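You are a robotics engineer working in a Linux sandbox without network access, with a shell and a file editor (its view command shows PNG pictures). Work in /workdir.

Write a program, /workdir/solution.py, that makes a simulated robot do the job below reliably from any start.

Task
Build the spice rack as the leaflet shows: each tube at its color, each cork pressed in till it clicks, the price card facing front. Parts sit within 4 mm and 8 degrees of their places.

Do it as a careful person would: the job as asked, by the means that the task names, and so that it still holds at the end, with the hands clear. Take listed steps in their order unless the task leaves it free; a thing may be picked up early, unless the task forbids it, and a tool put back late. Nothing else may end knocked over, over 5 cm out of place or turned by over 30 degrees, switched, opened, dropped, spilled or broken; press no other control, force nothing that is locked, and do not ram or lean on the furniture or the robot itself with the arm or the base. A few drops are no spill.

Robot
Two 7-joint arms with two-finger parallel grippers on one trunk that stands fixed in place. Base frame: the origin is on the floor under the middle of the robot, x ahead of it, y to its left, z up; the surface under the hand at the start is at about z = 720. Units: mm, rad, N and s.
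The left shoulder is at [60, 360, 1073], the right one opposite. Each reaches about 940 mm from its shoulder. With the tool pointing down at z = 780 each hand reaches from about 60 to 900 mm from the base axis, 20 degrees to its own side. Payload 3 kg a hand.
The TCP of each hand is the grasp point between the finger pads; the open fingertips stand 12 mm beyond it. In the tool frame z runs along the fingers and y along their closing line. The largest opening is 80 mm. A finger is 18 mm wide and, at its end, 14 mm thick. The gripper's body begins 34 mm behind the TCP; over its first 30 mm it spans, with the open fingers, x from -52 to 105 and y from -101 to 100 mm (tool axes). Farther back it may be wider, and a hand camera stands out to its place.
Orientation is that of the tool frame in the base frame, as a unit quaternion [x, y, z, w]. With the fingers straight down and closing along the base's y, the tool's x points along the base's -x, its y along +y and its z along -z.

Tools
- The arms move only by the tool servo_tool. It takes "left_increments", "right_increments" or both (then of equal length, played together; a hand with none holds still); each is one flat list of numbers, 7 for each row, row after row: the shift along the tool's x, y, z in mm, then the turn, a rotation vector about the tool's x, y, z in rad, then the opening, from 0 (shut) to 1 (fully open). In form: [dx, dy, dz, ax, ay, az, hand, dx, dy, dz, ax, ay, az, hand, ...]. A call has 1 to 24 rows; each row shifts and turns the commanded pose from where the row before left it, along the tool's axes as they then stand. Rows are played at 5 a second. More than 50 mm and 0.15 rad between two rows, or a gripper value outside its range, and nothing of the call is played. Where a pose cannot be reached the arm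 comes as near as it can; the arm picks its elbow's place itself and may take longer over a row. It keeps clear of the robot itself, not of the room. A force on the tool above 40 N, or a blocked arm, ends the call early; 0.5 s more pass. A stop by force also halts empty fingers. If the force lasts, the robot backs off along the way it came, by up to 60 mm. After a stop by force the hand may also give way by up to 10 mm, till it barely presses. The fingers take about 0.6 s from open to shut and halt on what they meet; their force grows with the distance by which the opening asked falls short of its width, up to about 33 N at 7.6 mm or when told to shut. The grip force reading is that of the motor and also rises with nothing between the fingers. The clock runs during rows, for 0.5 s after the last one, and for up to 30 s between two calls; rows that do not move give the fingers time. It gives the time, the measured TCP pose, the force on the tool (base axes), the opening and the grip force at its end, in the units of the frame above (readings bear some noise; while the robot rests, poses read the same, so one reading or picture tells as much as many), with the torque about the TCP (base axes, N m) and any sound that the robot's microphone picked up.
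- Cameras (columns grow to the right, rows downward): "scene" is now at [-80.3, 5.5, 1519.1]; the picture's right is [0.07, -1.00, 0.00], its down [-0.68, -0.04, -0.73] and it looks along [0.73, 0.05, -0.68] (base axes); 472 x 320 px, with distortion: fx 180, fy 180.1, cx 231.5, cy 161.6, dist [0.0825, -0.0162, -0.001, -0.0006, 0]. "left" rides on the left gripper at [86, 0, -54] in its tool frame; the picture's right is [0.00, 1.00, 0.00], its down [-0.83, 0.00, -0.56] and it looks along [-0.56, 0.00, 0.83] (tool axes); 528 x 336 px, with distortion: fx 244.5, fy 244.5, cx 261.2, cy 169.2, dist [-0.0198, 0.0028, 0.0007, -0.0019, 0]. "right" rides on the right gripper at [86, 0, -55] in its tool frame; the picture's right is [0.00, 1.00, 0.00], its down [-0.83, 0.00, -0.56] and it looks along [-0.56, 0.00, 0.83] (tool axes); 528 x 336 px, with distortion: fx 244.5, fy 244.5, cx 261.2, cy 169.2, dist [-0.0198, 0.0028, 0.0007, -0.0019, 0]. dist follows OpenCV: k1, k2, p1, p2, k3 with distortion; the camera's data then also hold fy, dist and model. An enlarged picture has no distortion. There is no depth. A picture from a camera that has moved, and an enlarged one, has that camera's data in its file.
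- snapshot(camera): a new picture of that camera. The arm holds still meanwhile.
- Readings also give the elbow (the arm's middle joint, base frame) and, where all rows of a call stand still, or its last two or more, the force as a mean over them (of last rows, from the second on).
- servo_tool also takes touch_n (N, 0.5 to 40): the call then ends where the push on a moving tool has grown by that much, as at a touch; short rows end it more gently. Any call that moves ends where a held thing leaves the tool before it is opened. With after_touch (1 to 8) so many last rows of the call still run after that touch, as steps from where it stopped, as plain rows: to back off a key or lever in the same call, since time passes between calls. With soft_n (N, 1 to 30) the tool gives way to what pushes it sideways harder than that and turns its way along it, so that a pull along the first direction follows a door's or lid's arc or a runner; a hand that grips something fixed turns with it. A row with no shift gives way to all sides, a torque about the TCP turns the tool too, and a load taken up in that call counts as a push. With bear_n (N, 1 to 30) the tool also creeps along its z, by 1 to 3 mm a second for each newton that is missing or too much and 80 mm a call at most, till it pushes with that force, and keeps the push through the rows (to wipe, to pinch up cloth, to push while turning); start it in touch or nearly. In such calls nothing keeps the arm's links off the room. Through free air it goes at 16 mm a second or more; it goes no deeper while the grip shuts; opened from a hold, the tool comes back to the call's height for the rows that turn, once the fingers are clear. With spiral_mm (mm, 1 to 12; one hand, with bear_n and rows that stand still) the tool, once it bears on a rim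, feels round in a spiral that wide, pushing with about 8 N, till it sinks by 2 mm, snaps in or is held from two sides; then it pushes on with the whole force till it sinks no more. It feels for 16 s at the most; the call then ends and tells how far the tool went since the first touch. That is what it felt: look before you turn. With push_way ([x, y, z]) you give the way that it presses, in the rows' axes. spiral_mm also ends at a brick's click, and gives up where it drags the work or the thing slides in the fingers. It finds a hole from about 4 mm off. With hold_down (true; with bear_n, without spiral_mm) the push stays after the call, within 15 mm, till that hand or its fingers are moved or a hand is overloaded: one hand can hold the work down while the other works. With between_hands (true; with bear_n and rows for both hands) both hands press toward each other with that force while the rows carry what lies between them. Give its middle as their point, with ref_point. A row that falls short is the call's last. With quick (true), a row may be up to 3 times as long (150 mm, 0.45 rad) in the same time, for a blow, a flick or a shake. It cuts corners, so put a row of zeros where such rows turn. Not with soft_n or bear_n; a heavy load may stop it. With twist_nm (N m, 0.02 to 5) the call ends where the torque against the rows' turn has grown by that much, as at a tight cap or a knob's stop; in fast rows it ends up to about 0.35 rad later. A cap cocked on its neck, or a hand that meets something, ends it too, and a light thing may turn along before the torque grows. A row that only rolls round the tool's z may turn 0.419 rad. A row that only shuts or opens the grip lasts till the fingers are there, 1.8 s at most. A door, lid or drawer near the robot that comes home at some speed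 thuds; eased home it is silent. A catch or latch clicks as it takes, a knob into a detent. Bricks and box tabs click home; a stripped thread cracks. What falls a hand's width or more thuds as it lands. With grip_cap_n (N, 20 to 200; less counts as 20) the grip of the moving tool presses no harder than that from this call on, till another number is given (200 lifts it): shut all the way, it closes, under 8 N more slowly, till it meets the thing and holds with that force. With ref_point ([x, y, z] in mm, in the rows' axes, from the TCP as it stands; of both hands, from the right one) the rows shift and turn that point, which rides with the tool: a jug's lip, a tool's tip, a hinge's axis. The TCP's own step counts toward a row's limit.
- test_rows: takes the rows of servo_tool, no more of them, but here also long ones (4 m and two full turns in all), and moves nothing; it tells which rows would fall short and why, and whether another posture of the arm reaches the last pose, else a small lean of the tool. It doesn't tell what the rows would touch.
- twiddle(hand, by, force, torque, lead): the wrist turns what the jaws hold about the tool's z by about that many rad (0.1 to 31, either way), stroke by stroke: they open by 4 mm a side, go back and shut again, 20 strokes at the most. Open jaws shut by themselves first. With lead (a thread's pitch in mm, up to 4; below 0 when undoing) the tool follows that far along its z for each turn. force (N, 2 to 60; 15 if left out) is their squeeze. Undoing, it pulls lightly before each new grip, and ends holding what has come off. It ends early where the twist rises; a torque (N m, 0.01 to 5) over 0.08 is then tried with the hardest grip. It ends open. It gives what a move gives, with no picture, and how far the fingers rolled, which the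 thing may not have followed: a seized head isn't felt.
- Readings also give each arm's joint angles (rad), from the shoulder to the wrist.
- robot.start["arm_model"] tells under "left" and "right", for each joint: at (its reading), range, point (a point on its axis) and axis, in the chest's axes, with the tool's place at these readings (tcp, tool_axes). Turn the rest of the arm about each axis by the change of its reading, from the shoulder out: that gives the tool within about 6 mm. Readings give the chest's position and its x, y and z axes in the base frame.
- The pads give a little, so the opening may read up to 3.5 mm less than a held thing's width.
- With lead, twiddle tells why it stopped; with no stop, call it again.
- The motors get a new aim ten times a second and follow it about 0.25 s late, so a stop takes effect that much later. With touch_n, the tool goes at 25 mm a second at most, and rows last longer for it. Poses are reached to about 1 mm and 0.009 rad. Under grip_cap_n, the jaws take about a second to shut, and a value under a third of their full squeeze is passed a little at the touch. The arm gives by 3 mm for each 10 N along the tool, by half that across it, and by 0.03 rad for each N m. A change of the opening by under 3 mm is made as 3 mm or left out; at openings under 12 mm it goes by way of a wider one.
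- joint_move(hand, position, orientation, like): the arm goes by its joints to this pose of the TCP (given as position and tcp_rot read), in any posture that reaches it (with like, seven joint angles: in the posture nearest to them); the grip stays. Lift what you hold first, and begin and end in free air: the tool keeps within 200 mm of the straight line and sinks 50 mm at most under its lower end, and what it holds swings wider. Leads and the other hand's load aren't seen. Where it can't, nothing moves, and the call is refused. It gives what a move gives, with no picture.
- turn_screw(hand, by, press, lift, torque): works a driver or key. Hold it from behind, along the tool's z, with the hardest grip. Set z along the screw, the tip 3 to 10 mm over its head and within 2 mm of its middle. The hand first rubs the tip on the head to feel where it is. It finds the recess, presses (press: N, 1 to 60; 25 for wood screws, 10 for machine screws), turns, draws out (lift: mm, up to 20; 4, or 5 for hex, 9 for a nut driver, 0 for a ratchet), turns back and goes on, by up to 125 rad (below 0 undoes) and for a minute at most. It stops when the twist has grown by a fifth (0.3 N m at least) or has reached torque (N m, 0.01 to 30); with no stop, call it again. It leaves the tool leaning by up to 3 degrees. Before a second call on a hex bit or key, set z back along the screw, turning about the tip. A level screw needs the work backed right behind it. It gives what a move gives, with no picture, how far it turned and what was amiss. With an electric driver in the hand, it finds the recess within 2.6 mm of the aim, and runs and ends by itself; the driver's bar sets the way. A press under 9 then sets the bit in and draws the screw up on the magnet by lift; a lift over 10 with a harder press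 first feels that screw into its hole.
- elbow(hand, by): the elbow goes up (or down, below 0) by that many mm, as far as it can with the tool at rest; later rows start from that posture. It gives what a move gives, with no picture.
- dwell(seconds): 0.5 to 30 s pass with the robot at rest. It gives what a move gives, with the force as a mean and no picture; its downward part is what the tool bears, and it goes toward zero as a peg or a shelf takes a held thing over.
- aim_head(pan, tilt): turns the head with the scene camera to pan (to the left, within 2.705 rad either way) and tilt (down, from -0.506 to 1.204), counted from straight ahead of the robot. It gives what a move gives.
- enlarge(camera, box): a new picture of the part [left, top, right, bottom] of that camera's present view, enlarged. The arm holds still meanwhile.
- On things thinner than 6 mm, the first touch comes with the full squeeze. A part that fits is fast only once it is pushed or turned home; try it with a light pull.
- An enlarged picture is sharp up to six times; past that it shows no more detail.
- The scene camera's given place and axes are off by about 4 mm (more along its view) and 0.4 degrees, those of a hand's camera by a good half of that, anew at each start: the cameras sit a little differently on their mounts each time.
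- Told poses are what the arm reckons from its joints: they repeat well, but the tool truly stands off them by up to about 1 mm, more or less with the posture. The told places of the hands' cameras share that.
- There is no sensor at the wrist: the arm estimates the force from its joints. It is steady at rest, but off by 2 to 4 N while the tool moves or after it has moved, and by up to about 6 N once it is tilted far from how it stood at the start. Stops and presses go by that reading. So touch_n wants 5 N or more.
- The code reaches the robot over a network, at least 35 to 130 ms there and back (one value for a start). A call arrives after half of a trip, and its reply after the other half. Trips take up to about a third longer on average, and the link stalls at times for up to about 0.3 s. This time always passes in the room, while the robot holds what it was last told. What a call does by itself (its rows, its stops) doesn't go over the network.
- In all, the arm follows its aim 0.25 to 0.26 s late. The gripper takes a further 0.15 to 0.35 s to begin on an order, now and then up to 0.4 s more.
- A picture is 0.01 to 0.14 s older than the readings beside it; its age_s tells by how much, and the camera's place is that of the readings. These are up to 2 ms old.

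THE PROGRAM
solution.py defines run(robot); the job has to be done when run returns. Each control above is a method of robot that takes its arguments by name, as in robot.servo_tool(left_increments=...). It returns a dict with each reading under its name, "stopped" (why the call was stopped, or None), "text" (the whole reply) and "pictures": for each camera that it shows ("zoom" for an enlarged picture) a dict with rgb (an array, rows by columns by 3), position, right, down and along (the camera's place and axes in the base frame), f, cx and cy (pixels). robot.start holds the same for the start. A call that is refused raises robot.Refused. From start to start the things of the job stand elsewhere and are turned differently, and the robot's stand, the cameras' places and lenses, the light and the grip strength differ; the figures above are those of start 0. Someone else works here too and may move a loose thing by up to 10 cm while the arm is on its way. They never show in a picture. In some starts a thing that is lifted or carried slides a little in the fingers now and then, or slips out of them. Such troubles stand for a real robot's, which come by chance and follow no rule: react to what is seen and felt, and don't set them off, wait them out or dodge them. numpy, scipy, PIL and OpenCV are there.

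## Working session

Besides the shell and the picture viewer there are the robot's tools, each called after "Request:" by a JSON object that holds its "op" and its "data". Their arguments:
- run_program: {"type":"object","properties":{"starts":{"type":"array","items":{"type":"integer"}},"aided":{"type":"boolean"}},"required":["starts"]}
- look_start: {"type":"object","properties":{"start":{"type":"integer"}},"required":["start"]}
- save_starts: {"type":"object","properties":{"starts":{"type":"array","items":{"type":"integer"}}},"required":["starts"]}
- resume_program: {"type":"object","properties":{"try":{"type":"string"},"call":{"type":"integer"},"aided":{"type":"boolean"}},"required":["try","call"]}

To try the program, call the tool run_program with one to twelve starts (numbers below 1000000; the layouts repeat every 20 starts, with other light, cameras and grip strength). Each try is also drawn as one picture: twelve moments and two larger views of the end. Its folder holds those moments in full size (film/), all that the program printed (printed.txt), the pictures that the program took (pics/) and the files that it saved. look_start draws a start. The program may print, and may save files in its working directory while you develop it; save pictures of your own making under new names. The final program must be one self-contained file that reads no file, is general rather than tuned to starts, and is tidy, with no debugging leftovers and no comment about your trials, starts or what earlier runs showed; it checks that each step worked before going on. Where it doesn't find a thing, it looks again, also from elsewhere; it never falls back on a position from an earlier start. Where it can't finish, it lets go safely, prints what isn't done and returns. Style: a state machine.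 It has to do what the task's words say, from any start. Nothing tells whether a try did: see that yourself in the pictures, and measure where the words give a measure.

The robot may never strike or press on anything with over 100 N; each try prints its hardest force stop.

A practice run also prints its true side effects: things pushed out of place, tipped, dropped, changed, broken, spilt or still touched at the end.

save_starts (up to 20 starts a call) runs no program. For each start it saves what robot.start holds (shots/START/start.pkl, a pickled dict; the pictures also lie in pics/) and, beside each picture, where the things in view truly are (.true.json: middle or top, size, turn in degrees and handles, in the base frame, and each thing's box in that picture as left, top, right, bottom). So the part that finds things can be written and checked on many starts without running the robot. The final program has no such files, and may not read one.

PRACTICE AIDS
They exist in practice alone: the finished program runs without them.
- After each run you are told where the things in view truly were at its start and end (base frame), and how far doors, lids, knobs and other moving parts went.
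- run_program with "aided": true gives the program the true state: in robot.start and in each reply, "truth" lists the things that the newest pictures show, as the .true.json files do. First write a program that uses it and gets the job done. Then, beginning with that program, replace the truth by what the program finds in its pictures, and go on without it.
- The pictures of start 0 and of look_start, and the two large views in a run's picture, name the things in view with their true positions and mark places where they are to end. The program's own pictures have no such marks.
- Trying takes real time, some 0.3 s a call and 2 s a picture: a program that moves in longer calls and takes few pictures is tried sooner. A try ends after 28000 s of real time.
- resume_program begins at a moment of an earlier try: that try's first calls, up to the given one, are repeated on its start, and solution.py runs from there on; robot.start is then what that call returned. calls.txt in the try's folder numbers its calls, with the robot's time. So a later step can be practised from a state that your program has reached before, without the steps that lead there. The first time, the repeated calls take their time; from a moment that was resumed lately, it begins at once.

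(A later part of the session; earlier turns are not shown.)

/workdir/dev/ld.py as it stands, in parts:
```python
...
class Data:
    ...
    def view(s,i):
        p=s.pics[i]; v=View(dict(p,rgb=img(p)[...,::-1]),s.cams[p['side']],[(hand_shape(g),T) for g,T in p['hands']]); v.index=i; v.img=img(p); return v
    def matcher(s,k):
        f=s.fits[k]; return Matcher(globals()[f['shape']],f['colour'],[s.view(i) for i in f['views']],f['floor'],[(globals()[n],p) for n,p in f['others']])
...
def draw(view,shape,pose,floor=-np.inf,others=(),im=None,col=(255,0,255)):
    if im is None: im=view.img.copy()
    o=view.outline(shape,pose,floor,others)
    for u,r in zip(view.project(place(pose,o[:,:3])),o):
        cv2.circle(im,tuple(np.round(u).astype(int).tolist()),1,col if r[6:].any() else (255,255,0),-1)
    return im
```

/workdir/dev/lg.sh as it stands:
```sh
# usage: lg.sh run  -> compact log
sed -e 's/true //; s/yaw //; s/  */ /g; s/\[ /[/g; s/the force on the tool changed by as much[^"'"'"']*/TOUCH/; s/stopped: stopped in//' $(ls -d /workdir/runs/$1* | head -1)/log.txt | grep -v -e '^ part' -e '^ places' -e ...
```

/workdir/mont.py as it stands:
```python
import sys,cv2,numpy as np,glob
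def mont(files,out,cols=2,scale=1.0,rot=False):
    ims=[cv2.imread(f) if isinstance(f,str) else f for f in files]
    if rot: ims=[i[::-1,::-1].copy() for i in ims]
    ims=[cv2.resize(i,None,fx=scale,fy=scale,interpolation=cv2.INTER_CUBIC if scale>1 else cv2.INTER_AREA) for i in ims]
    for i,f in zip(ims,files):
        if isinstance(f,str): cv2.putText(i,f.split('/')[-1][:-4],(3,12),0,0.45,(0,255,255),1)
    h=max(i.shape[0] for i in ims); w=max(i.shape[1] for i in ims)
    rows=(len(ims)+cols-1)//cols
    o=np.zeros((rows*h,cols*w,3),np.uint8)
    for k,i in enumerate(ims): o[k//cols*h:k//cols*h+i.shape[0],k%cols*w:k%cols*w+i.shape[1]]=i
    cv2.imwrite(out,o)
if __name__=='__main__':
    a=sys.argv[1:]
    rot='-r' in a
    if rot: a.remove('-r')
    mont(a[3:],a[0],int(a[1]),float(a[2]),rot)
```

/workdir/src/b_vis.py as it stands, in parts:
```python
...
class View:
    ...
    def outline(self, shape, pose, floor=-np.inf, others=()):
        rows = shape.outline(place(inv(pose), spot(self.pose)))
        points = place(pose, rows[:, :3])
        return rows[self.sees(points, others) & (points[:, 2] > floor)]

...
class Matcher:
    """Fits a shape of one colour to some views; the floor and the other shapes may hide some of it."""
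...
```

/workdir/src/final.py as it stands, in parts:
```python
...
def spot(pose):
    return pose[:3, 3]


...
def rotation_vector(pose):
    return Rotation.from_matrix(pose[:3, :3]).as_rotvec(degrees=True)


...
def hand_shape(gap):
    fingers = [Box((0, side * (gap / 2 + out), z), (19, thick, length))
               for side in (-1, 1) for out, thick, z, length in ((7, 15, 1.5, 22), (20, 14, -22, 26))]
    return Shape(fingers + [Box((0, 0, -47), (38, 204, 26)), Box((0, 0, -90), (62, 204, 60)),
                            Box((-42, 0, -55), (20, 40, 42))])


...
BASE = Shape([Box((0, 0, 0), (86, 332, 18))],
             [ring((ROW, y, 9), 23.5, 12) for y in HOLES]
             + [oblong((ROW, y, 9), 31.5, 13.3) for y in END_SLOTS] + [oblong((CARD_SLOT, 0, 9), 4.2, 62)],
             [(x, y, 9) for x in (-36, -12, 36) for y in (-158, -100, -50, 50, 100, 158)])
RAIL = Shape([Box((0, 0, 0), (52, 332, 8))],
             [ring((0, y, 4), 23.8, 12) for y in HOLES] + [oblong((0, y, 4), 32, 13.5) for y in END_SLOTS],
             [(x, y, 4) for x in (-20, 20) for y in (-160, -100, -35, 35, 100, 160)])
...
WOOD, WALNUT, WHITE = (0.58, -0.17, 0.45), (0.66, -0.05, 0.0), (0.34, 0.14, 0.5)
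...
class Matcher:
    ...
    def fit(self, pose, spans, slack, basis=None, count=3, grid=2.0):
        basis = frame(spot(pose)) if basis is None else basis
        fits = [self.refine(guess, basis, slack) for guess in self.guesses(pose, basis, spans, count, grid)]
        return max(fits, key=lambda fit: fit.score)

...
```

View /tmp/a.png

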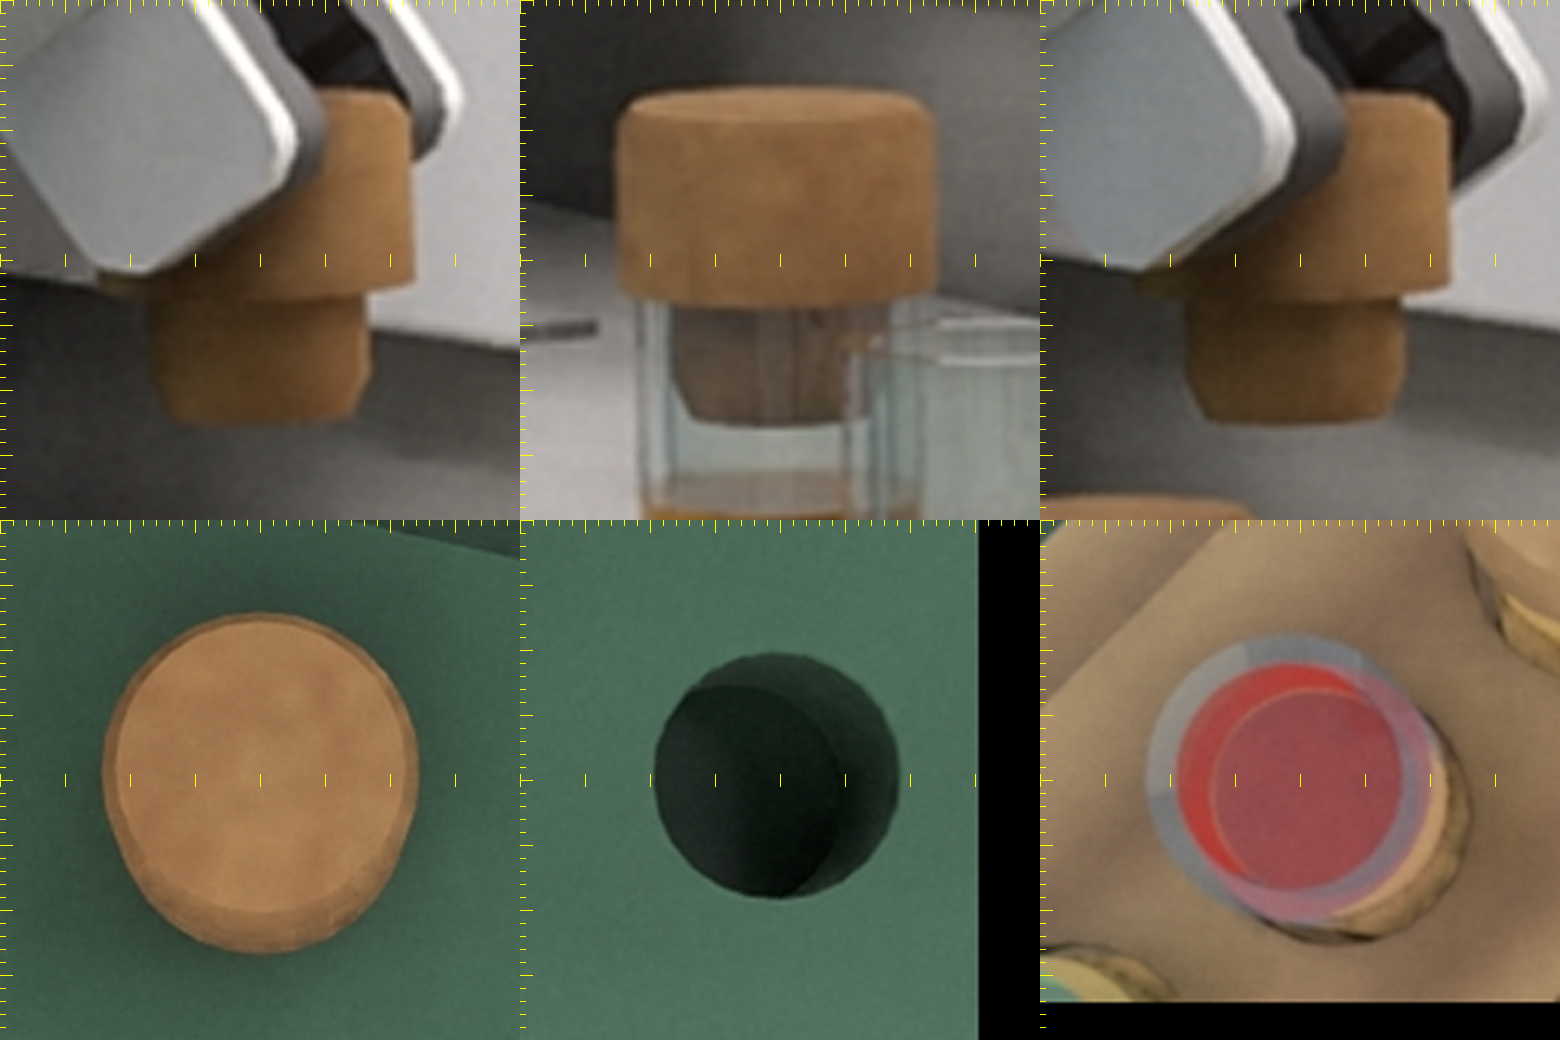

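Request:
{"op": "resume_program", "data": {"try": "013_start0", "call": 386}}

```text
start 0: the program ran to its end; ended at 588 s after 2 calls; force stops 0; side effects: spice cork1 is still touched; spice card is still touched; picture: runs/014_start0/film.png
truly, at the start (base frame, mm): dark rack end middle [672.0, 305.0, 767.0], turned -90.0 degrees; dark rack end middle [672.0, 375.0, 767.0], turned -90.0 degrees; holed rack rail middle [677.0, 70.0, 745.0], turned -90.0 degrees; yellow turmeric tube middle [857.0, 393.0, 779.0], turned -90.0 degrees; red paprika tube middle [767.0, 341.0, 779.0], turned -90.0 degrees; green matcha tube middle [857.0, 289.0, 779.0], turned -90.0 degrees; cream garlic tube middle [767.0, 445.0, 779.0], turned -90.0 degrees; brown cacao tube middle [767.0, 289.0, 779.0], turned -90.0 degrees; pink rock salt tube middle [857.0, 341.0, 779.0], turned -90.0 degrees; black nigella tube middle [767.0, 393.0, 779.0], turned -90.0 degrees; purple beet tube middle [857.0, 445.0, 779.0], turned -90.0 degrees; spice price card middle [667.0, -175.0, 754.0], turned -90.0 degrees; cork stopper middle [747.0, -155.0, 744.0], turned 90.0 degrees; cork stopper middle [747.0, -207.0, 744.0], turned 90.0 degrees; cork stopper middle [747.0, -259.0, 744.0], turned 90.0 degrees; cork stopper middle [747.0, -311.0, 744.0], turned 90.0 degrees
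truly, at the end (base frame, mm): dark rack end middle [824.0, -82.0, 772.0], turned -90.0 degrees; dark rack end middle [824.0, 222.0, 772.0], turned -90.0 degrees; holed rack rail middle [824.0, 70.0, 801.0], turned -90.0 degrees; yellow turmeric tube middle [825.0, 190.0, 785.0], turned -137.0 degrees; red paprika tube middle [823.0, 156.0, 785.0], turned -146.0 degrees; green matcha tube middle [824.0, 121.0, 785.0], turned -140.0 degrees; cream garlic tube middle [823.0, 88.0, 785.0], turned -152.0 degrees; brown cacao tube middle [824.0, 54.0, 785.0], turned -139.0 degrees; pink rock salt tube middle [824.0, 20.0, 785.0], turned -144.0 degrees; black nigella tube middle [825.0, -14.0, 785.0], turned -148.0 degrees; purple beet tube middle [824.0, -49.0, 785.0], turned -151.0 degrees; cork stopper middle [748.0, -156.0, 745.0], turned 92.0 degrees; cork stopper middle [747.0, -259.0, 744.0], turned 90.0 degrees; cork stopper middle [812.0, -207.0, 744.0], turned 90.0 degrees; cork stopper middle [812.0, -259.0, 744.0], turned 90.0 degrees; spice rack base middle [812.0, 70.0, 738.0], turned -90.0 degrees
[743.9, -159.1, 769.1] 580.0
['clock: 587.1', 'right_position: [745.2, -158.7, 759.3]', 'right_tcp_rot: [0.944, 0.099, 0.307, -0.064]', 'right_ft_force: [-1.4, -0.4, 1.6]', 'right_mean force: [-1.78, -1.18, 7.68]', 'right_ft_torque: [0.11, -0.21, -0.2]', 'right_finger_gap: 23.0', 'right_grasp_force: 33.6', 'right_joint angles: [0.298, 0.925, -0.089, 1.822, -0.382, -0.26, -2.681]', 'right_elbow: [350.9, -278.0, 1198.1]', "right joints allow a turn about the tool's z of: [6.283, -2.269]", 'the right tool went since the first touch: [1.8, 0.7, -9.4]', 'stopped in row 2 (right hand): it sank and bears again, or is held from two sides; the commanded pose is now the measured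 one'] stopped in row 2 (right hand): it sank and bears again, or is held from two sides; the commanded pose is now the measured one
[745.2, -158.7, 759.3] [-1.6, -1.0, 1.4] 588.0
```

```bash
cd /workdir; cat > dev/v1.py <<'E'
exec(open('/workdir/dev/ld.py').read())
D=Data('013_start0')
ims=[]
for i in (71,88,90,80,46,66):
    v=D.view(i); p=D.pics[i]; k=0 if p['side']=='right' else 1
    g,T=p['hands'][k]; v.blockers=[]
    im=draw(v,hand_shape(g),T)
    ims.append(im[::-1,::-1].copy())
mont(ims,'/tmp/a.png',3,1.0)
for r in ('013_start1','013_start2'):
    print(open('/workdir/runs/'+r+'/printed.txt').read()[-300:])
E
python3 dev/v1.py; ls runs/014_start0 runs/014_start0/film; sh dev/lg.sh 013_start1 | grep -v "^ #.*\[\]$" | tail -42 | cut -c1-150 | grep -v fit
```

```text
insert: the right hand does not reach [ 741. -157.  768.]
not done: cork, cork, cork, cork, cork, cork, cork, card

not done: cork, cork, cork, cork, cork, cork, card

runs/014_start0:
calls.txt
film
film.png
printed.txt
solution.py

runs/014_start0/film:
00_0s.png
01_26s.png
02_49s.png
03_89s.png
04_116s.png
05_149s.png
06_199s.png
07_251s.png
08_314s.png
09_390s.png
10_482s.png
11_588s.png
 #263 t392 l {'touch_n': 7.0} [825.7, 20.6, 828.3] F[-1.0, -0.4, 1.8] gap 21.4 ["stopped in row 3 (left hand): TOUCH's line, as far along as the tool 
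 insert -> RELEASE short -0.1 [826.0, 19.0, 785.0] -144.0 tilt 1 err [-0.3 0.3 -0.7]
== black left -> [825.3 -13.9 784.3] call 267 t395
 #284 t423 l {'touch_n': 7.0} [825.5, -13.0, 835.5] F[-0.9, -0.5, -0.1] gap 21.4 ["stopped in row 24 (left hand): TOUCH's line, as far along as the to
 insert -> ALIGN short 90.3 [826.0, -15.0, 876.0] -148.0 tilt 1 err [-0.6 0.7 -1.4]
 #290 t434 l {'touch_n': 7.0} [825.8, -12.7, 835.8] F[-1.3, -0.2, 0.6] gap 21.4 ["stopped in row 24 (left hand): TOUCH's line, as far along as the too
 insert -> ALIGN short 89.6 [827.0, -15.0, 873.0] -148.0 tilt 0 err [-0.9 0.4 1. ]
 #297 t446 l {'touch_n': 7.0} [824.9, -13.2, 826.1] F[-0.8, -0.3, 1.3] gap 21.4 ["stopped in row 3 (left hand): TOUCH's line, as far along as the tool
 insert -> RELEASE short 1.4 [826.0, -15.0, 785.0] -148.0 tilt 1 err [-0.7 0.2 0.7]
== purple left -> [825.3 -47.9 784.3] call 301 t450
 #319 t479 l {'touch_n': 7.0} [824.4, -46.7, 835.5] F[-2.8, -0.5, 0.0] gap 21.4 ["stopped in row 24 (left hand): TOUCH's line, as far along as the too
 insert -> ALIGN short 90.6 [825.0, -48.0, 874.0] -151.0 tilt 0 err [-0.5 0.6 0.9]
 #328 t493 l {'touch_n': 7.0} [824.4, -46.4, 827.1] F[-0.8, -1.0, 1.1] gap 21.4 ["stopped in row 3 (left hand): TOUCH's line, as far along as the tool
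 insert -> RELEASE short 1.1 [825.0, -48.0, 785.0] -151.0 tilt 0 err [-0.7 0.6 0.5]
== cork left -> [825.2 190.1 836.3] call 332 t496
 #349 t518 l {'touch_n': 7.0} [823.8, 192.7, 851.2] F[-1.1, -0.3, 1.8] gap 23.0 ["stopped in row 7 (left hand): TOUCH's line, as far along as the tool
 insert -> PRESS short 1.5 [826.0, 190.0, 839.0] 82.0 tilt 1 err [0.5 -0.2 -1.2]
 #350 t520 l {'touch_n': 22} [823.9, 192.9, 849.6] F[-0.8, -0.3, 3.0] gap 23.0 ['heard: snap', "stopped in row 10 (left hand): TOUCH's line, as far al
 press -> RELEASE short -0.1 [826.0, 190.0, 837.0] 81.0 tilt 1 err [0.7 -0. -0.7]
== cork right -> [747. -154.4 742.8] call 354 t523
 #371 t551 r {'touch_n': 7.0} [744.8, -156.3, 767.0] F[0.5, 0.6, 6.1] gap 23.0 ["stopped in row 5 (right hand): TOUCH's line, as far along as the tool
 insert -> ALIGN short 27.7 [747.0, -207.0, 744.0] 90.0 tilt 0 err [2.2 53.2 26.5]
 TROUBLE insert the right hand does not reach [741. -157. 768.] call 376
 recover -> FINISH call 376
end 562.7 calls 378
```

View /tmp/a.png

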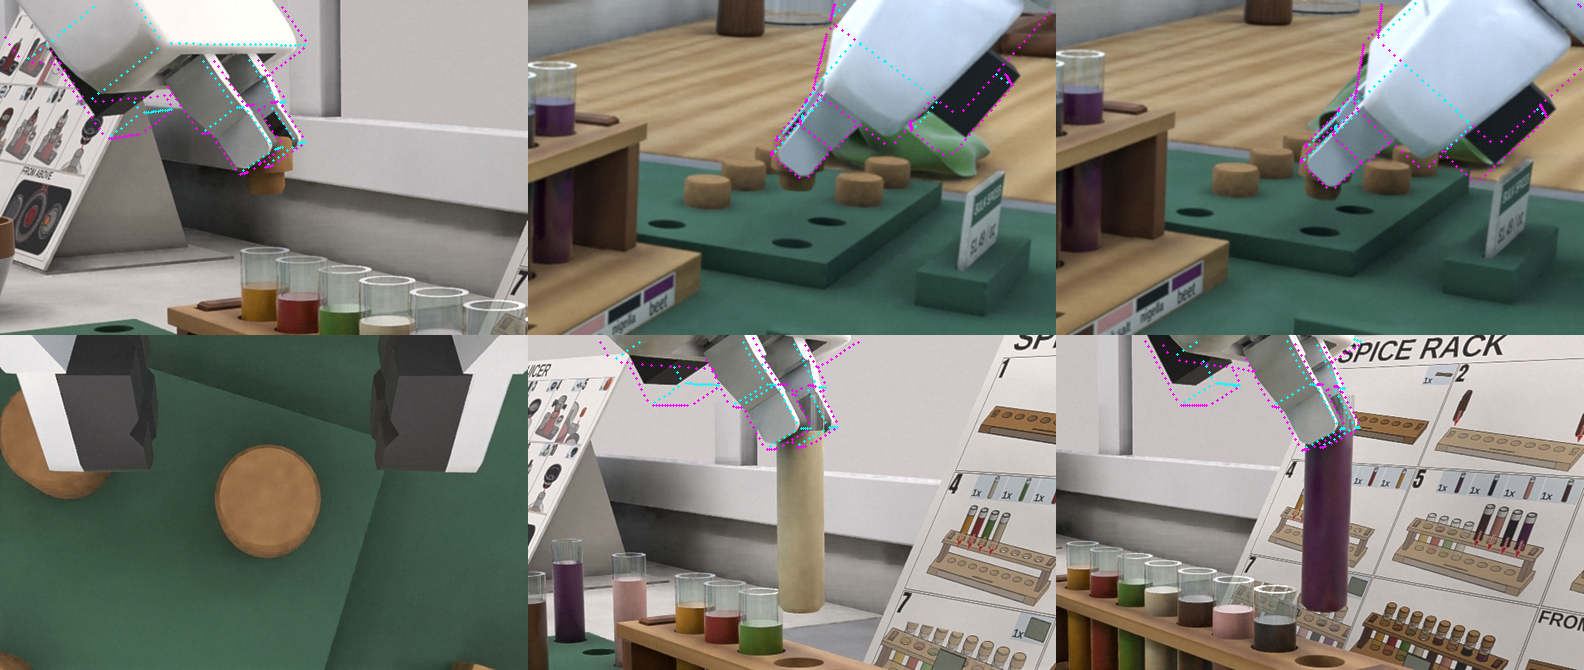

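```bash
cd /workdir; cat > dev/t4.py <<'E'
exec(open('/workdir/dev/ld.py').read())
np.set_printoptions(precision=1)
for run in ('013_start0','013_start1','013_start2'):
    D=Data(run); print(run,spot(D.base), rotation_vector(D.base)[2].round(2))
    for k,f in enumerate(D.fits):
        if f['state']!='align' or f['shape']=='CORK': continue
        m=D.matcher(k); v=m.views[0]
        held=(m.shape,f['out'])
        oth=[(s,p) for s,p in m.others]+[held]
        out=f"{k} {f['shape']} y{spot(f['out'])[1]:.0f} held err {spot(f['out'])-f['truth']['centre']}"
        b=Matcher(BASE,WOOD,[v],others=oth).fit(D.base,(3,3,0,0,0,0),(2,2,0,0,0,0),count=1,grid=1.5)
        out+=f" base {spot(b.pose)[:2]-(812,70)} s{b.score:.2f} n{len(v.outline(BASE,b.pose,others=oth))}"
        if f['shape']=='TUBE':
            rail=[p for s,p in oth if s is RAIL][0]
            b=Matcher(RAIL,WOOD,[v],others=[(s,p) for s,p in oth if s is not RAIL]).fit(rail,(3,3,0,0,0,0),(2,2,0,0,0,0),count=1,grid=1.5)
            out+=f" rail {spot(b.pose)[:2]-(824,70)} s{b.score:.2f}"
        print(out)
E
python3 dev/t4.py
```

```text
013_start0 [811.6  69.1 737.7] 0.02
18 END y-83 held err [0.3 0.5 0.8] base [-0.4 -1.4] s0.62 n34
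21 END y220 held err [-0.4 -0.5  0.1] base [-0.6 -0.9] s0.69 n39
24 RAIL y69 held err [-0.9 -1.3 -0.1] base [-0.9 -3.9] s0.53 n15
27 TUBE y186 held err [-0.3  0.1 -0.4] base [-1.  -1.2] s0.41 n9 rail [-1.  -0.9] s0.61
30 TUBE y153 held err [-0.7  0.6 -1.5] base [-0.6 -1.2] s0.43 n11 rail [-0.  -0.7] s0.33
33 TUBE y119 held err [-0.9 -0.7  0.5] base [-0.6 -1.7] s0.57 n25 rail [-0.2 -1.2] s0.31
36 TUBE y84 held err [-0.3 -1.  -1.5] base [-0.5 -1.3] s0.67 n49 rail [-0.2 -1.2] s0.34
39 TUBE y51 held err [-0.5 -0.2 -1.1] base [-0.5 -1.9] s0.60 n37 rail [-1.3 -0.4] s0.33
42 TUBE y17 held err [-0.3 -0.   0.6] base [-0.6 -3.9] s0.44 n18 rail [-0.8 -0.7] s0.30
45 TUBE y-16 held err [-0.6 -0.3  0.7] base [-0.5  0.6] s0.48 n12 rail [-0.7 -1.1] s0.25
48 TUBE y-52 held err [-0.2 -1.4  1.2] base [-0.5 -3.9] s0.46 n11 rail [-0.1 -0.7] s0.26
013_start1 [813.3  71.1 737.3] 0.01
18 END y-82 held err [-0.7 -0.5  1. ] base [ 0.3 -0.5] s0.68 n36
19 END y-81 held err [-0.8 -0.7  1.1] base [ 0.3 -0.4] s0.73 n41
20 END y-81 held err [-0.4 -0.8  0.5] base [ 0.4 -0.6] s0.73 n41
21 END y-81 held err [-0.2 -1.   0.7] base [ 0.5 -0.7] s0.72 n40
24 END y223 held err [ 0.3 -0.2  0.3] base [1.  0.6] s0.73 n37
25 END y223 held err [ 0.3  0.1 -0. ] base [0.9 0.5] s0.73 n39
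26 END y223 held err [ 0.1  0.3 -0.4] base [0.9 0.6] s0.74 n40
27 END y223 held err [ 0.2 -0.2 -0.5] base [0.8 0.5] s0.73 n39
30 RAIL y69 held err [ 0.1 -0.1 -0.1] base [-0.6  1.1] s0.56 n16
33 TUBE y191 held err [-0.8  1.2 -0.8] base [-1.7 -1.9] s0.01 n14 rail [0.9 2.2] s0.64
36 TUBE y157 held err [-0.4 -0.1 -1. ] base [0.3 1. ] s0.43 n10 rail [1.1 2.2] s0.42
39 TUBE y123 held err [-0.5  0.8 -1.3] base [0.1 1.2] s0.62 n27 rail [0.8 2.2] s0.38
42 TUBE y89 held err [-0.4 -0.   0.8] base [0.3 0.2] s0.71 n49 rail [1.  1.9] s0.43
43 TUBE y86 held err [-0.2  0.1  0.9] base [0.1 1.2] s0.71 n51 rail [1.  1.7] s0.44
46 TUBE y54 held err [-0.   0.3  0.9] base [0.4 1.5] s0.67 n36 rail [1.3 1.9] s0.37
49 TUBE y21 held err [-0.4  0.7 -1. ] base [0.5 0.4] s0.49 n15 rail [1.5 1.9] s0.31
52 TUBE y-13 held err [-0.9  1.3 -1.6] base [0.4 2.6] s0.51 n13 rail [1.4 1.9] s0.25
53 TUBE y-15 held err [-0.6  0.4  0.8] base [ 0.6 -1.9] s0.48 n12 rail [1.6 1.6] s0.34
54 TUBE y-14 held err [-0.8  0.5  0.8] base [0.4 1.1] s0.49 n12 rail [4.7 4.2] s0.30
57 TUBE y-47 held err [-0.5  0.2  0.6] base [ 0.6 -0.4] s0.48 n13 rail [1.6 1.9] s0.29
58 TUBE y-47 held err [-0.5  0.6  0.5] base [0.5 4.1] s0.45 n12 rail [1.1 1.5] s0.34
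013_start2 [813.1  70.1 737.1] -0.14
18 END y-83 held err [ 1.3 -0.3 -0.1] base [2.1 0.1] s0.69 n42
21 END y222 held err [ 1.1 -0.4 -0.7] base [ 1.  -0.2] s0.70 n50
22 END y222 held err [ 0.7 -0.9 -1.1] base [ 0.9 -0.3] s0.69 n45
23 END y222 held err [ 0.3 -0.9  0.2] base [ 1.1 -0.4] s0.71 n48
24 END y222 held err [ 0.2 -0.9 -0.7] base [ 0.8 -0.4] s0.71 n47
27 RAIL y71 held err [ 0.3  0.8 -1.2] base [0.9 3.1] s0.58 n16
30 TUBE y190 held err [ 0.9 -0.8 -1.2] base [ 1.2 -0.4] s0.59 n17 rail [ 0.4 -1.1] s0.59
33 TUBE y157 held err [ 0.4 -0.5  0.1] base [1.2 2.5] s0.41 n12 rail [ 1.2 -0. ] s0.41
36 TUBE y122 held err [ 0.9 -0.7 -1.6] base [ 1. -0.] s0.62 n31 rail [ 1.3 -0.2] s0.38
39 TUBE y89 held err [ 0.3 -0.4 -1.9] base [1.4 0.9] s0.69 n52 rail [ 1.6 -0.1] s0.36
42 TUBE y54 held err [-0.3 -0.6 -1.8] base [1.5 0.4] s0.65 n38 rail [ 1.8 -0.2] s0.31
45 TUBE y21 held err [ 0.7 -1.   1.5] base [1.7 0.4] s0.51 n18 rail [2.5 0.1] s0.25
48 TUBE y-12 held err [ 0.7 -0.3 -2.4] base [ 1.8 -1.4] s0.53 n14 rail [1.3 0.3] s0.29
51 TUBE y-48 held err [ 0.6 -0.9 -1.7] base [ 1.7 -0. ] s0.54 n15 rail [ 1.3 -0. ] s0.31
```

```bash
cd /workdir; sh dev/lg.sh 013_start1 | grep -v "^ #.*\[\]$" | grep -e '^==' -e '#' -e insert | head -40 | cut -c1-120
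cat > solution.py <<'E'
import numpy as np
from scipy.spatial.transform import Rotation
def run(robot):
    r=robot.start
    R=Rotation.from_quat(r['left_tcp_rot']).as_matrix()
    way=(np.array([0,0,-1.])@R).tolist()
    print(r['left_position'],r['clock'])
    r=robot.servo_tool(left_increments=[0,0,0,0,0,0,0]*2,bear_n=8,spiral_mm=3,push_way=way)
    print([l for l in r['text'].split('\n') if not l.startswith(('right','chest','head','truth','left_joint','left_elb','left joints'))])
    print([(t['name'],t['centre'],t['tilt']) for t in r['truth'] if np.hypot(*(np.array(t['centre'])-r['left_position'])[:2])<15])
E
```

```text
== end left -> [825.3 -80.9 771.3] call 29 t49
 #45 t88 l {'touch_n': 7.0} [815.1, -81.4, 797.1] F[-2.4, -1.4, 1.1] gap 11.7 ["stopped in row 5 (left hand): TOUCH's li
 insert -> ALIGN short 30.9 [826.0, -80.0, 801.0] -90.0 tilt 1 err [-0.7 -0.8 1.3]
 #51 t94 l {'touch_n': 7.0} [815.6, -81.8, 797.1] F[-2.4, -0.2, 1.0] gap 11.7 ["stopped in row 5 (left hand): TOUCH's li
 insert -> ALIGN short 30.7 [826.0, -80.0, 801.0] -90.0 tilt 0 err [-0.5 -0.7 1. ]
 #57 t100 l {'touch_n': 7.0} [817.2, -81.9, 797.8] F[-1.4, -0.7, 0.8] gap 11.7 ["stopped in row 5 (left hand): TOUCH's l
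 insert -> ALIGN short 30.8 [827.0, -80.0, 802.0] -90.0 tilt 1 err [0.1 -0.9 0.1]
 #63 t106 l {'touch_n': 7.0} [814.7, -81.9, 787.0] F[-2.3, -1.3, 0.9] gap 11.7 ["stopped in row 7 (left hand): TOUCH's l
 insert -> RELEASE short 1.8 [825.0, -81.0, 772.0] -90.0 tilt 1 err [-1.1 -1.2 1.1]
== end left -> [825.2 223.1 771.3] call 67 t109
 #82 t130 l {'touch_n': 7.0} [825.5, 222.9, 805.3] F[-1.3, -1.0, -0.1] gap 11.7 ["stopped in row 5 (left hand): TOUCH's 
 insert -> ALIGN short 31.0 [825.0, 223.0, 802.0] -89.0 tilt 0 err [-0.1 0. 0.4]
 #89 t137 l {'touch_n': 7.0} [825.9, 223.1, 805.4] F[-0.4, 0.1, -0.3] gap 11.7 ["stopped in row 5 (left hand): TOUCH's l
 insert -> ALIGN short 30.9 [825.0, 223.0, 803.0] -89.0 tilt 0 err [0.2 0.3 -0.7]
 #97 t145 l {'touch_n': 7.0} [827.2, 222.6, 806.8] F[-0.5, 0.2, 0.5] gap 11.7 ["stopped in row 5 (left hand): TOUCH's li
 insert -> ALIGN short 30.1 [826.0, 223.0, 802.0] -90.0 tilt 0 err [0.1 -0.2 -0.5]
 #102 t150 l {'touch_n': 7.0} [824.5, 222.9, 795.7] F[-0.8, -1.5, 0.9] gap 11.7 ["stopped in row 7 (left hand): TOUCH's 
 insert -> RELEASE short 0.7 [824.0, 223.0, 772.0] -90.0 tilt 0 err [0.2 -0.2 0. ]
== rail left -> [825.3 71.1 800.3] call 106 t154
 #124 t184 l {'touch_n': 7.0} [825.3, 72.0, 807.9] F[-1.2, -1.2, 0.6] gap 51.5 ["stopped in row 7 (left hand): TOUCH's l
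 insert -> RELEASE short 0.2 [826.0, 71.0, 801.0] -90.0 tilt 0 err [-0.6 -0.2 -0.4]
== yellow left -> [825.2 190.1 784.3] call 128 t187
 #145 t220 l {'touch_n': 7.0} [823.6, 191.9, 826.2] F[-0.7, -0.2, 1.2] gap 21.4 ["stopped in row 3 (left hand): TOUCH's 
 insert -> RELEASE short 0.0 [825.0, 190.0, 785.0] -138.0 tilt 0 err [-1. 0.9 -0.6]
== red left -> [825.2 156.1 784.3] call 149 t223
 #165 t250 l {'touch_n': 7.0} [825.5, 155.9, 841.2] F[-0.8, -1.0, 0.7] gap 20.7 ["stopped in row 3 (left hand): TOUCH's 
 insert -> RELEASE short -0.6 [826.0, 155.0, 785.0] -138.0 tilt 2 err [-0.7 0.3 -1.3]
== green left -> [825.3 122.1 784.3] call 169 t253
 #186 t281 l {'touch_n': 7.0} [825.3, 122.4, 826.9] F[-0.5, -0.6, 2.5] gap 21.1 ["stopped in row 3 (left hand): TOUCH's 
 insert -> RELEASE short -0.9 [826.0, 121.0, 785.0] -140.0 tilt 2 err [-0.7 0.1 -1.6]
== cream left -> [825.3 88.1 784.3] call 190 t284
 #208 t313 l {'touch_n': 7.0} [824.4, 88.5, 835.4] F[-1.4, -0.1, 1.2] gap 21.1 ["stopped in row 24 (left hand): TOUCH's 
 insert -> ALIGN short 89.7 [826.0, 86.0, 873.0] -155.0 tilt 0 err [-0. 0.5 1. ]
 #217 t327 l {'touch_n': 7.0} [824.6, 90.5, 826.4] F[-1.5, -2.6, 0.5] gap 21.1 ["stopped in row 3 (left hand): TOUCH's l
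 insert -> RELEASE short 1.4 [826.0, 88.0, 785.0] -155.0 tilt 1 err [-0.9 0.1 0.8]
== brown left -> [825.3 54.1 784.3] call 221 t330
 #240 t360 l {'touch_n': 7.0} [824.1, 56.0, 825.9] F[-0.8, -0.2, 1.7] gap 21.1 ["stopped in row 3 (left hand): TOUCH's l
 insert -> RELEASE short 1.1 [825.0, 53.0, 785.0] -139.0 tilt 1 err [0.2 0.4 0.5]
== pink left -> [825.3 20.1 784.3] call 244 t362
 #263 t392 l {'touch_n': 7.0} [825.7, 20.6, 828.3] F[-1.0, -0.4, 1.8] gap 21.4 ["stopped in row 3 (left hand): TOUCH's l
```

Request:
{"op": "resume_program", "data": {"try": "013_start1", "call": 57, "aided": true}}

```text
start 1: the program ran to its end; ended at 104 s after 1 calls; force stops 0; side effects: spice end0 is still touched; picture: runs/015_start1/film.png
truly, at the start (base frame, mm): dark rack end middle [672.0, 305.0, 767.0], turned -90.0 degrees; dark rack end middle [672.0, 375.0, 767.0], turned -90.0 degrees; holed rack rail middle [677.0, 70.0, 745.0], turned -90.0 degrees; yellow turmeric tube middle [857.0, 393.0, 779.0], turned -90.0 degrees; red paprika tube middle [767.0, 341.0, 779.0], turned -90.0 degrees; green matcha tube middle [857.0, 289.0, 779.0], turned -90.0 degrees; cream garlic tube middle [767.0, 445.0, 779.0], turned -90.0 degrees; brown cacao tube middle [767.0, 289.0, 779.0], turned -90.0 degrees; pink rock salt tube middle [857.0, 341.0, 779.0], turned -90.0 degrees; black nigella tube middle [767.0, 393.0, 779.0], turned -90.0 degrees; purple beet tube middle [857.0, 445.0, 779.0], turned -90.0 degrees; spice price card middle [667.0, -175.0, 754.0], turned -90.0 degrees; cork stopper middle [747.0, -155.0, 744.0], turned 90.0 degrees; cork stopper middle [747.0, -207.0, 744.0], turned 90.0 degrees; cork stopper middle [747.0, -259.0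, 744.0], turned 90.0 degrees; cork stopper middle [747.0, -311.0, 744.0], turned 90.0 degrees
truly, at the end (base frame, mm): dark rack end middle [824.0, -82.0, 772.0], turned -90.0 degrees; dark rack end middle [672.0, 375.0, 767.0], turned -90.0 degrees; holed rack rail middle [677.0, 70.0, 745.0], turned -90.0 degrees; yellow turmeric tube middle [857.0, 393.0, 779.0], turned -90.0 degrees; red paprika tube middle [767.0, 341.0, 779.0], turned -90.0 degrees; green matcha tube middle [857.0, 289.0, 779.0], turned -90.0 degrees; cream garlic tube middle [767.0, 445.0, 779.0], turned -90.0 degrees; brown cacao tube middle [767.0, 289.0, 779.0], turned -90.0 degrees; pink rock salt tube middle [857.0, 341.0, 779.0], turned -90.0 degrees; black nigella tube middle [767.0, 393.0, 779.0], turned -90.0 degrees; purple beet tube middle [857.0, 445.0, 779.0], turned -90.0 degrees; spice price card middle [667.0, -175.0, 754.0], turned -90.0 degrees; cork stopper middle [747.0, -155.0, 744.0], turned 90.0 degrees; cork stopper middle [747.0, -207.0, 744.0], turned 90.0 degrees; cork stopper middle [747.0, -259.0, 744.0], turned 90.0 degrees; cork stopper middle [747.0, -311.0, 744.0], turned 90.0 degrees
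[817.1, -81.9, 797.7] 99.6
['clock: 104.4', 'left_position: [814.6, -82.3, 787.0]', 'left_tcp_rot: [0.939, 0.001, 0.344, 0.004]', 'left_ft_force: [-2.7, -0.6, 0.4]', 'left_mean force: [-2.33, 0.26, 6.44]', 'left_ft_torque: [-0.01, -0.32, 0.14]', 'left_finger_gap: 11.7', 'left_grasp_force: 34.5', 'the left tool went since the first touch: [-2.5, -0.4, -10.5]', 'stopped in row 2 (left hand): it sank and bears again, or is held from two sides; the commanded pose is now the measured one']
[('dark rack end', [824.0, -82.0, 772.0], 1)]
```

Request:
{"op": "resume_program", "data": {"try": "013_start1", "call": 208, "aided": true}}

```text
start 1: the program ran to its end; ended at 314 s after 1 calls; force stops 0; side effects: spice tube3 is still touched; spice tube2 is still touched; picture: runs/016_start1/film.png
truly, at the start (base frame, mm): dark rack end middle [672.0, 305.0, 767.0], turned -90.0 degrees; dark rack end middle [672.0, 375.0, 767.0], turned -90.0 degrees; holed rack rail middle [677.0, 70.0, 745.0], turned -90.0 degrees; yellow turmeric tube middle [857.0, 393.0, 779.0], turned -90.0 degrees; red paprika tube middle [767.0, 341.0, 779.0], turned -90.0 degrees; green matcha tube middle [857.0, 289.0, 779.0], turned -90.0 degrees; cream garlic tube middle [767.0, 445.0, 779.0], turned -90.0 degrees; brown cacao tube middle [767.0, 289.0, 779.0], turned -90.0 degrees; pink rock salt tube middle [857.0, 341.0, 779.0], turned -90.0 degrees; black nigella tube middle [767.0, 393.0, 779.0], turned -90.0 degrees; purple beet tube middle [857.0, 445.0, 779.0], turned -90.0 degrees; spice price card middle [667.0, -175.0, 754.0], turned -90.0 degrees; cork stopper middle [747.0, -155.0, 744.0], turned 90.0 degrees; cork stopper middle [747.0, -207.0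, 744.0], turned 90.0 degrees; cork stopper middle [747.0, -259.0, 744.0], turned 90.0 degrees; cork stopper middle [747.0, -311.0, 744.0], turned 90.0 degrees
truly, at the end (base frame, mm): dark rack end middle [825.0, -82.0, 772.0], turned -90.0 degrees; dark rack end middle [824.0, 223.0, 772.0], turned -90.0 degrees; holed rack rail middle [825.0, 71.0, 801.0], turned -90.0 degrees; yellow turmeric tube middle [824.0, 190.0, 785.0], turned -138.0 degrees; red paprika tube middle [824.0, 155.0, 785.0], turned -148.0 degrees; green matcha tube middle [825.0, 122.0, 785.0], turned -140.0 degrees; cream garlic tube middle [826.0, 87.0, 786.0], turned -152.0 degrees; brown cacao tube middle [767.0, 289.0, 779.0], turned -90.0 degrees; pink rock salt tube middle [857.0, 341.0, 779.0], turned -90.0 degrees; black nigella tube middle [767.0, 393.0, 779.0], turned -90.0 degrees; purple beet tube middle [857.0, 445.0, 779.0], turned -90.0 degrees; spice price card middle [667.0, -175.0, 754.0], turned -90.0 degrees; cork stopper middle [747.0, -155.0, 744.0], turned 90.0 degrees; cork stopper middle [747.0, -207.0, 744.0], turned 90.0 degrees; cork stopper middle [747.0, -259.0, 744.0], turned 90.0 degrees; cork stopper middle [747.0, -311.0, 744.0], turned 90.0 degrees
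[824.8, 89.2, 827.5] 311.3
['clock: 313.7', 'left_position: [824.9, 88.7, 819.0]', 'left_tcp_rot: [0.861, -0.445, 0.219, 0.115]', 'left_ft_force: [-0.2, -0.4, 1.5]', 'left_mean force: [-1.81, -0.76, 4.46]', 'left_ft_torque: [-0.14, -0.28, 0.16]', 'left_finger_gap: 21.1', 'left_grasp_force: 34.5', 'the left tool went since the first touch: [0.2, -0.4, -7.9]', 'stopped in row 2 (left hand): it sank and bears again, or is held from two sides; the commanded pose is now the measured one']
[('cream garlic tube', [826.0, 87.0, 786.0], 1)]
```

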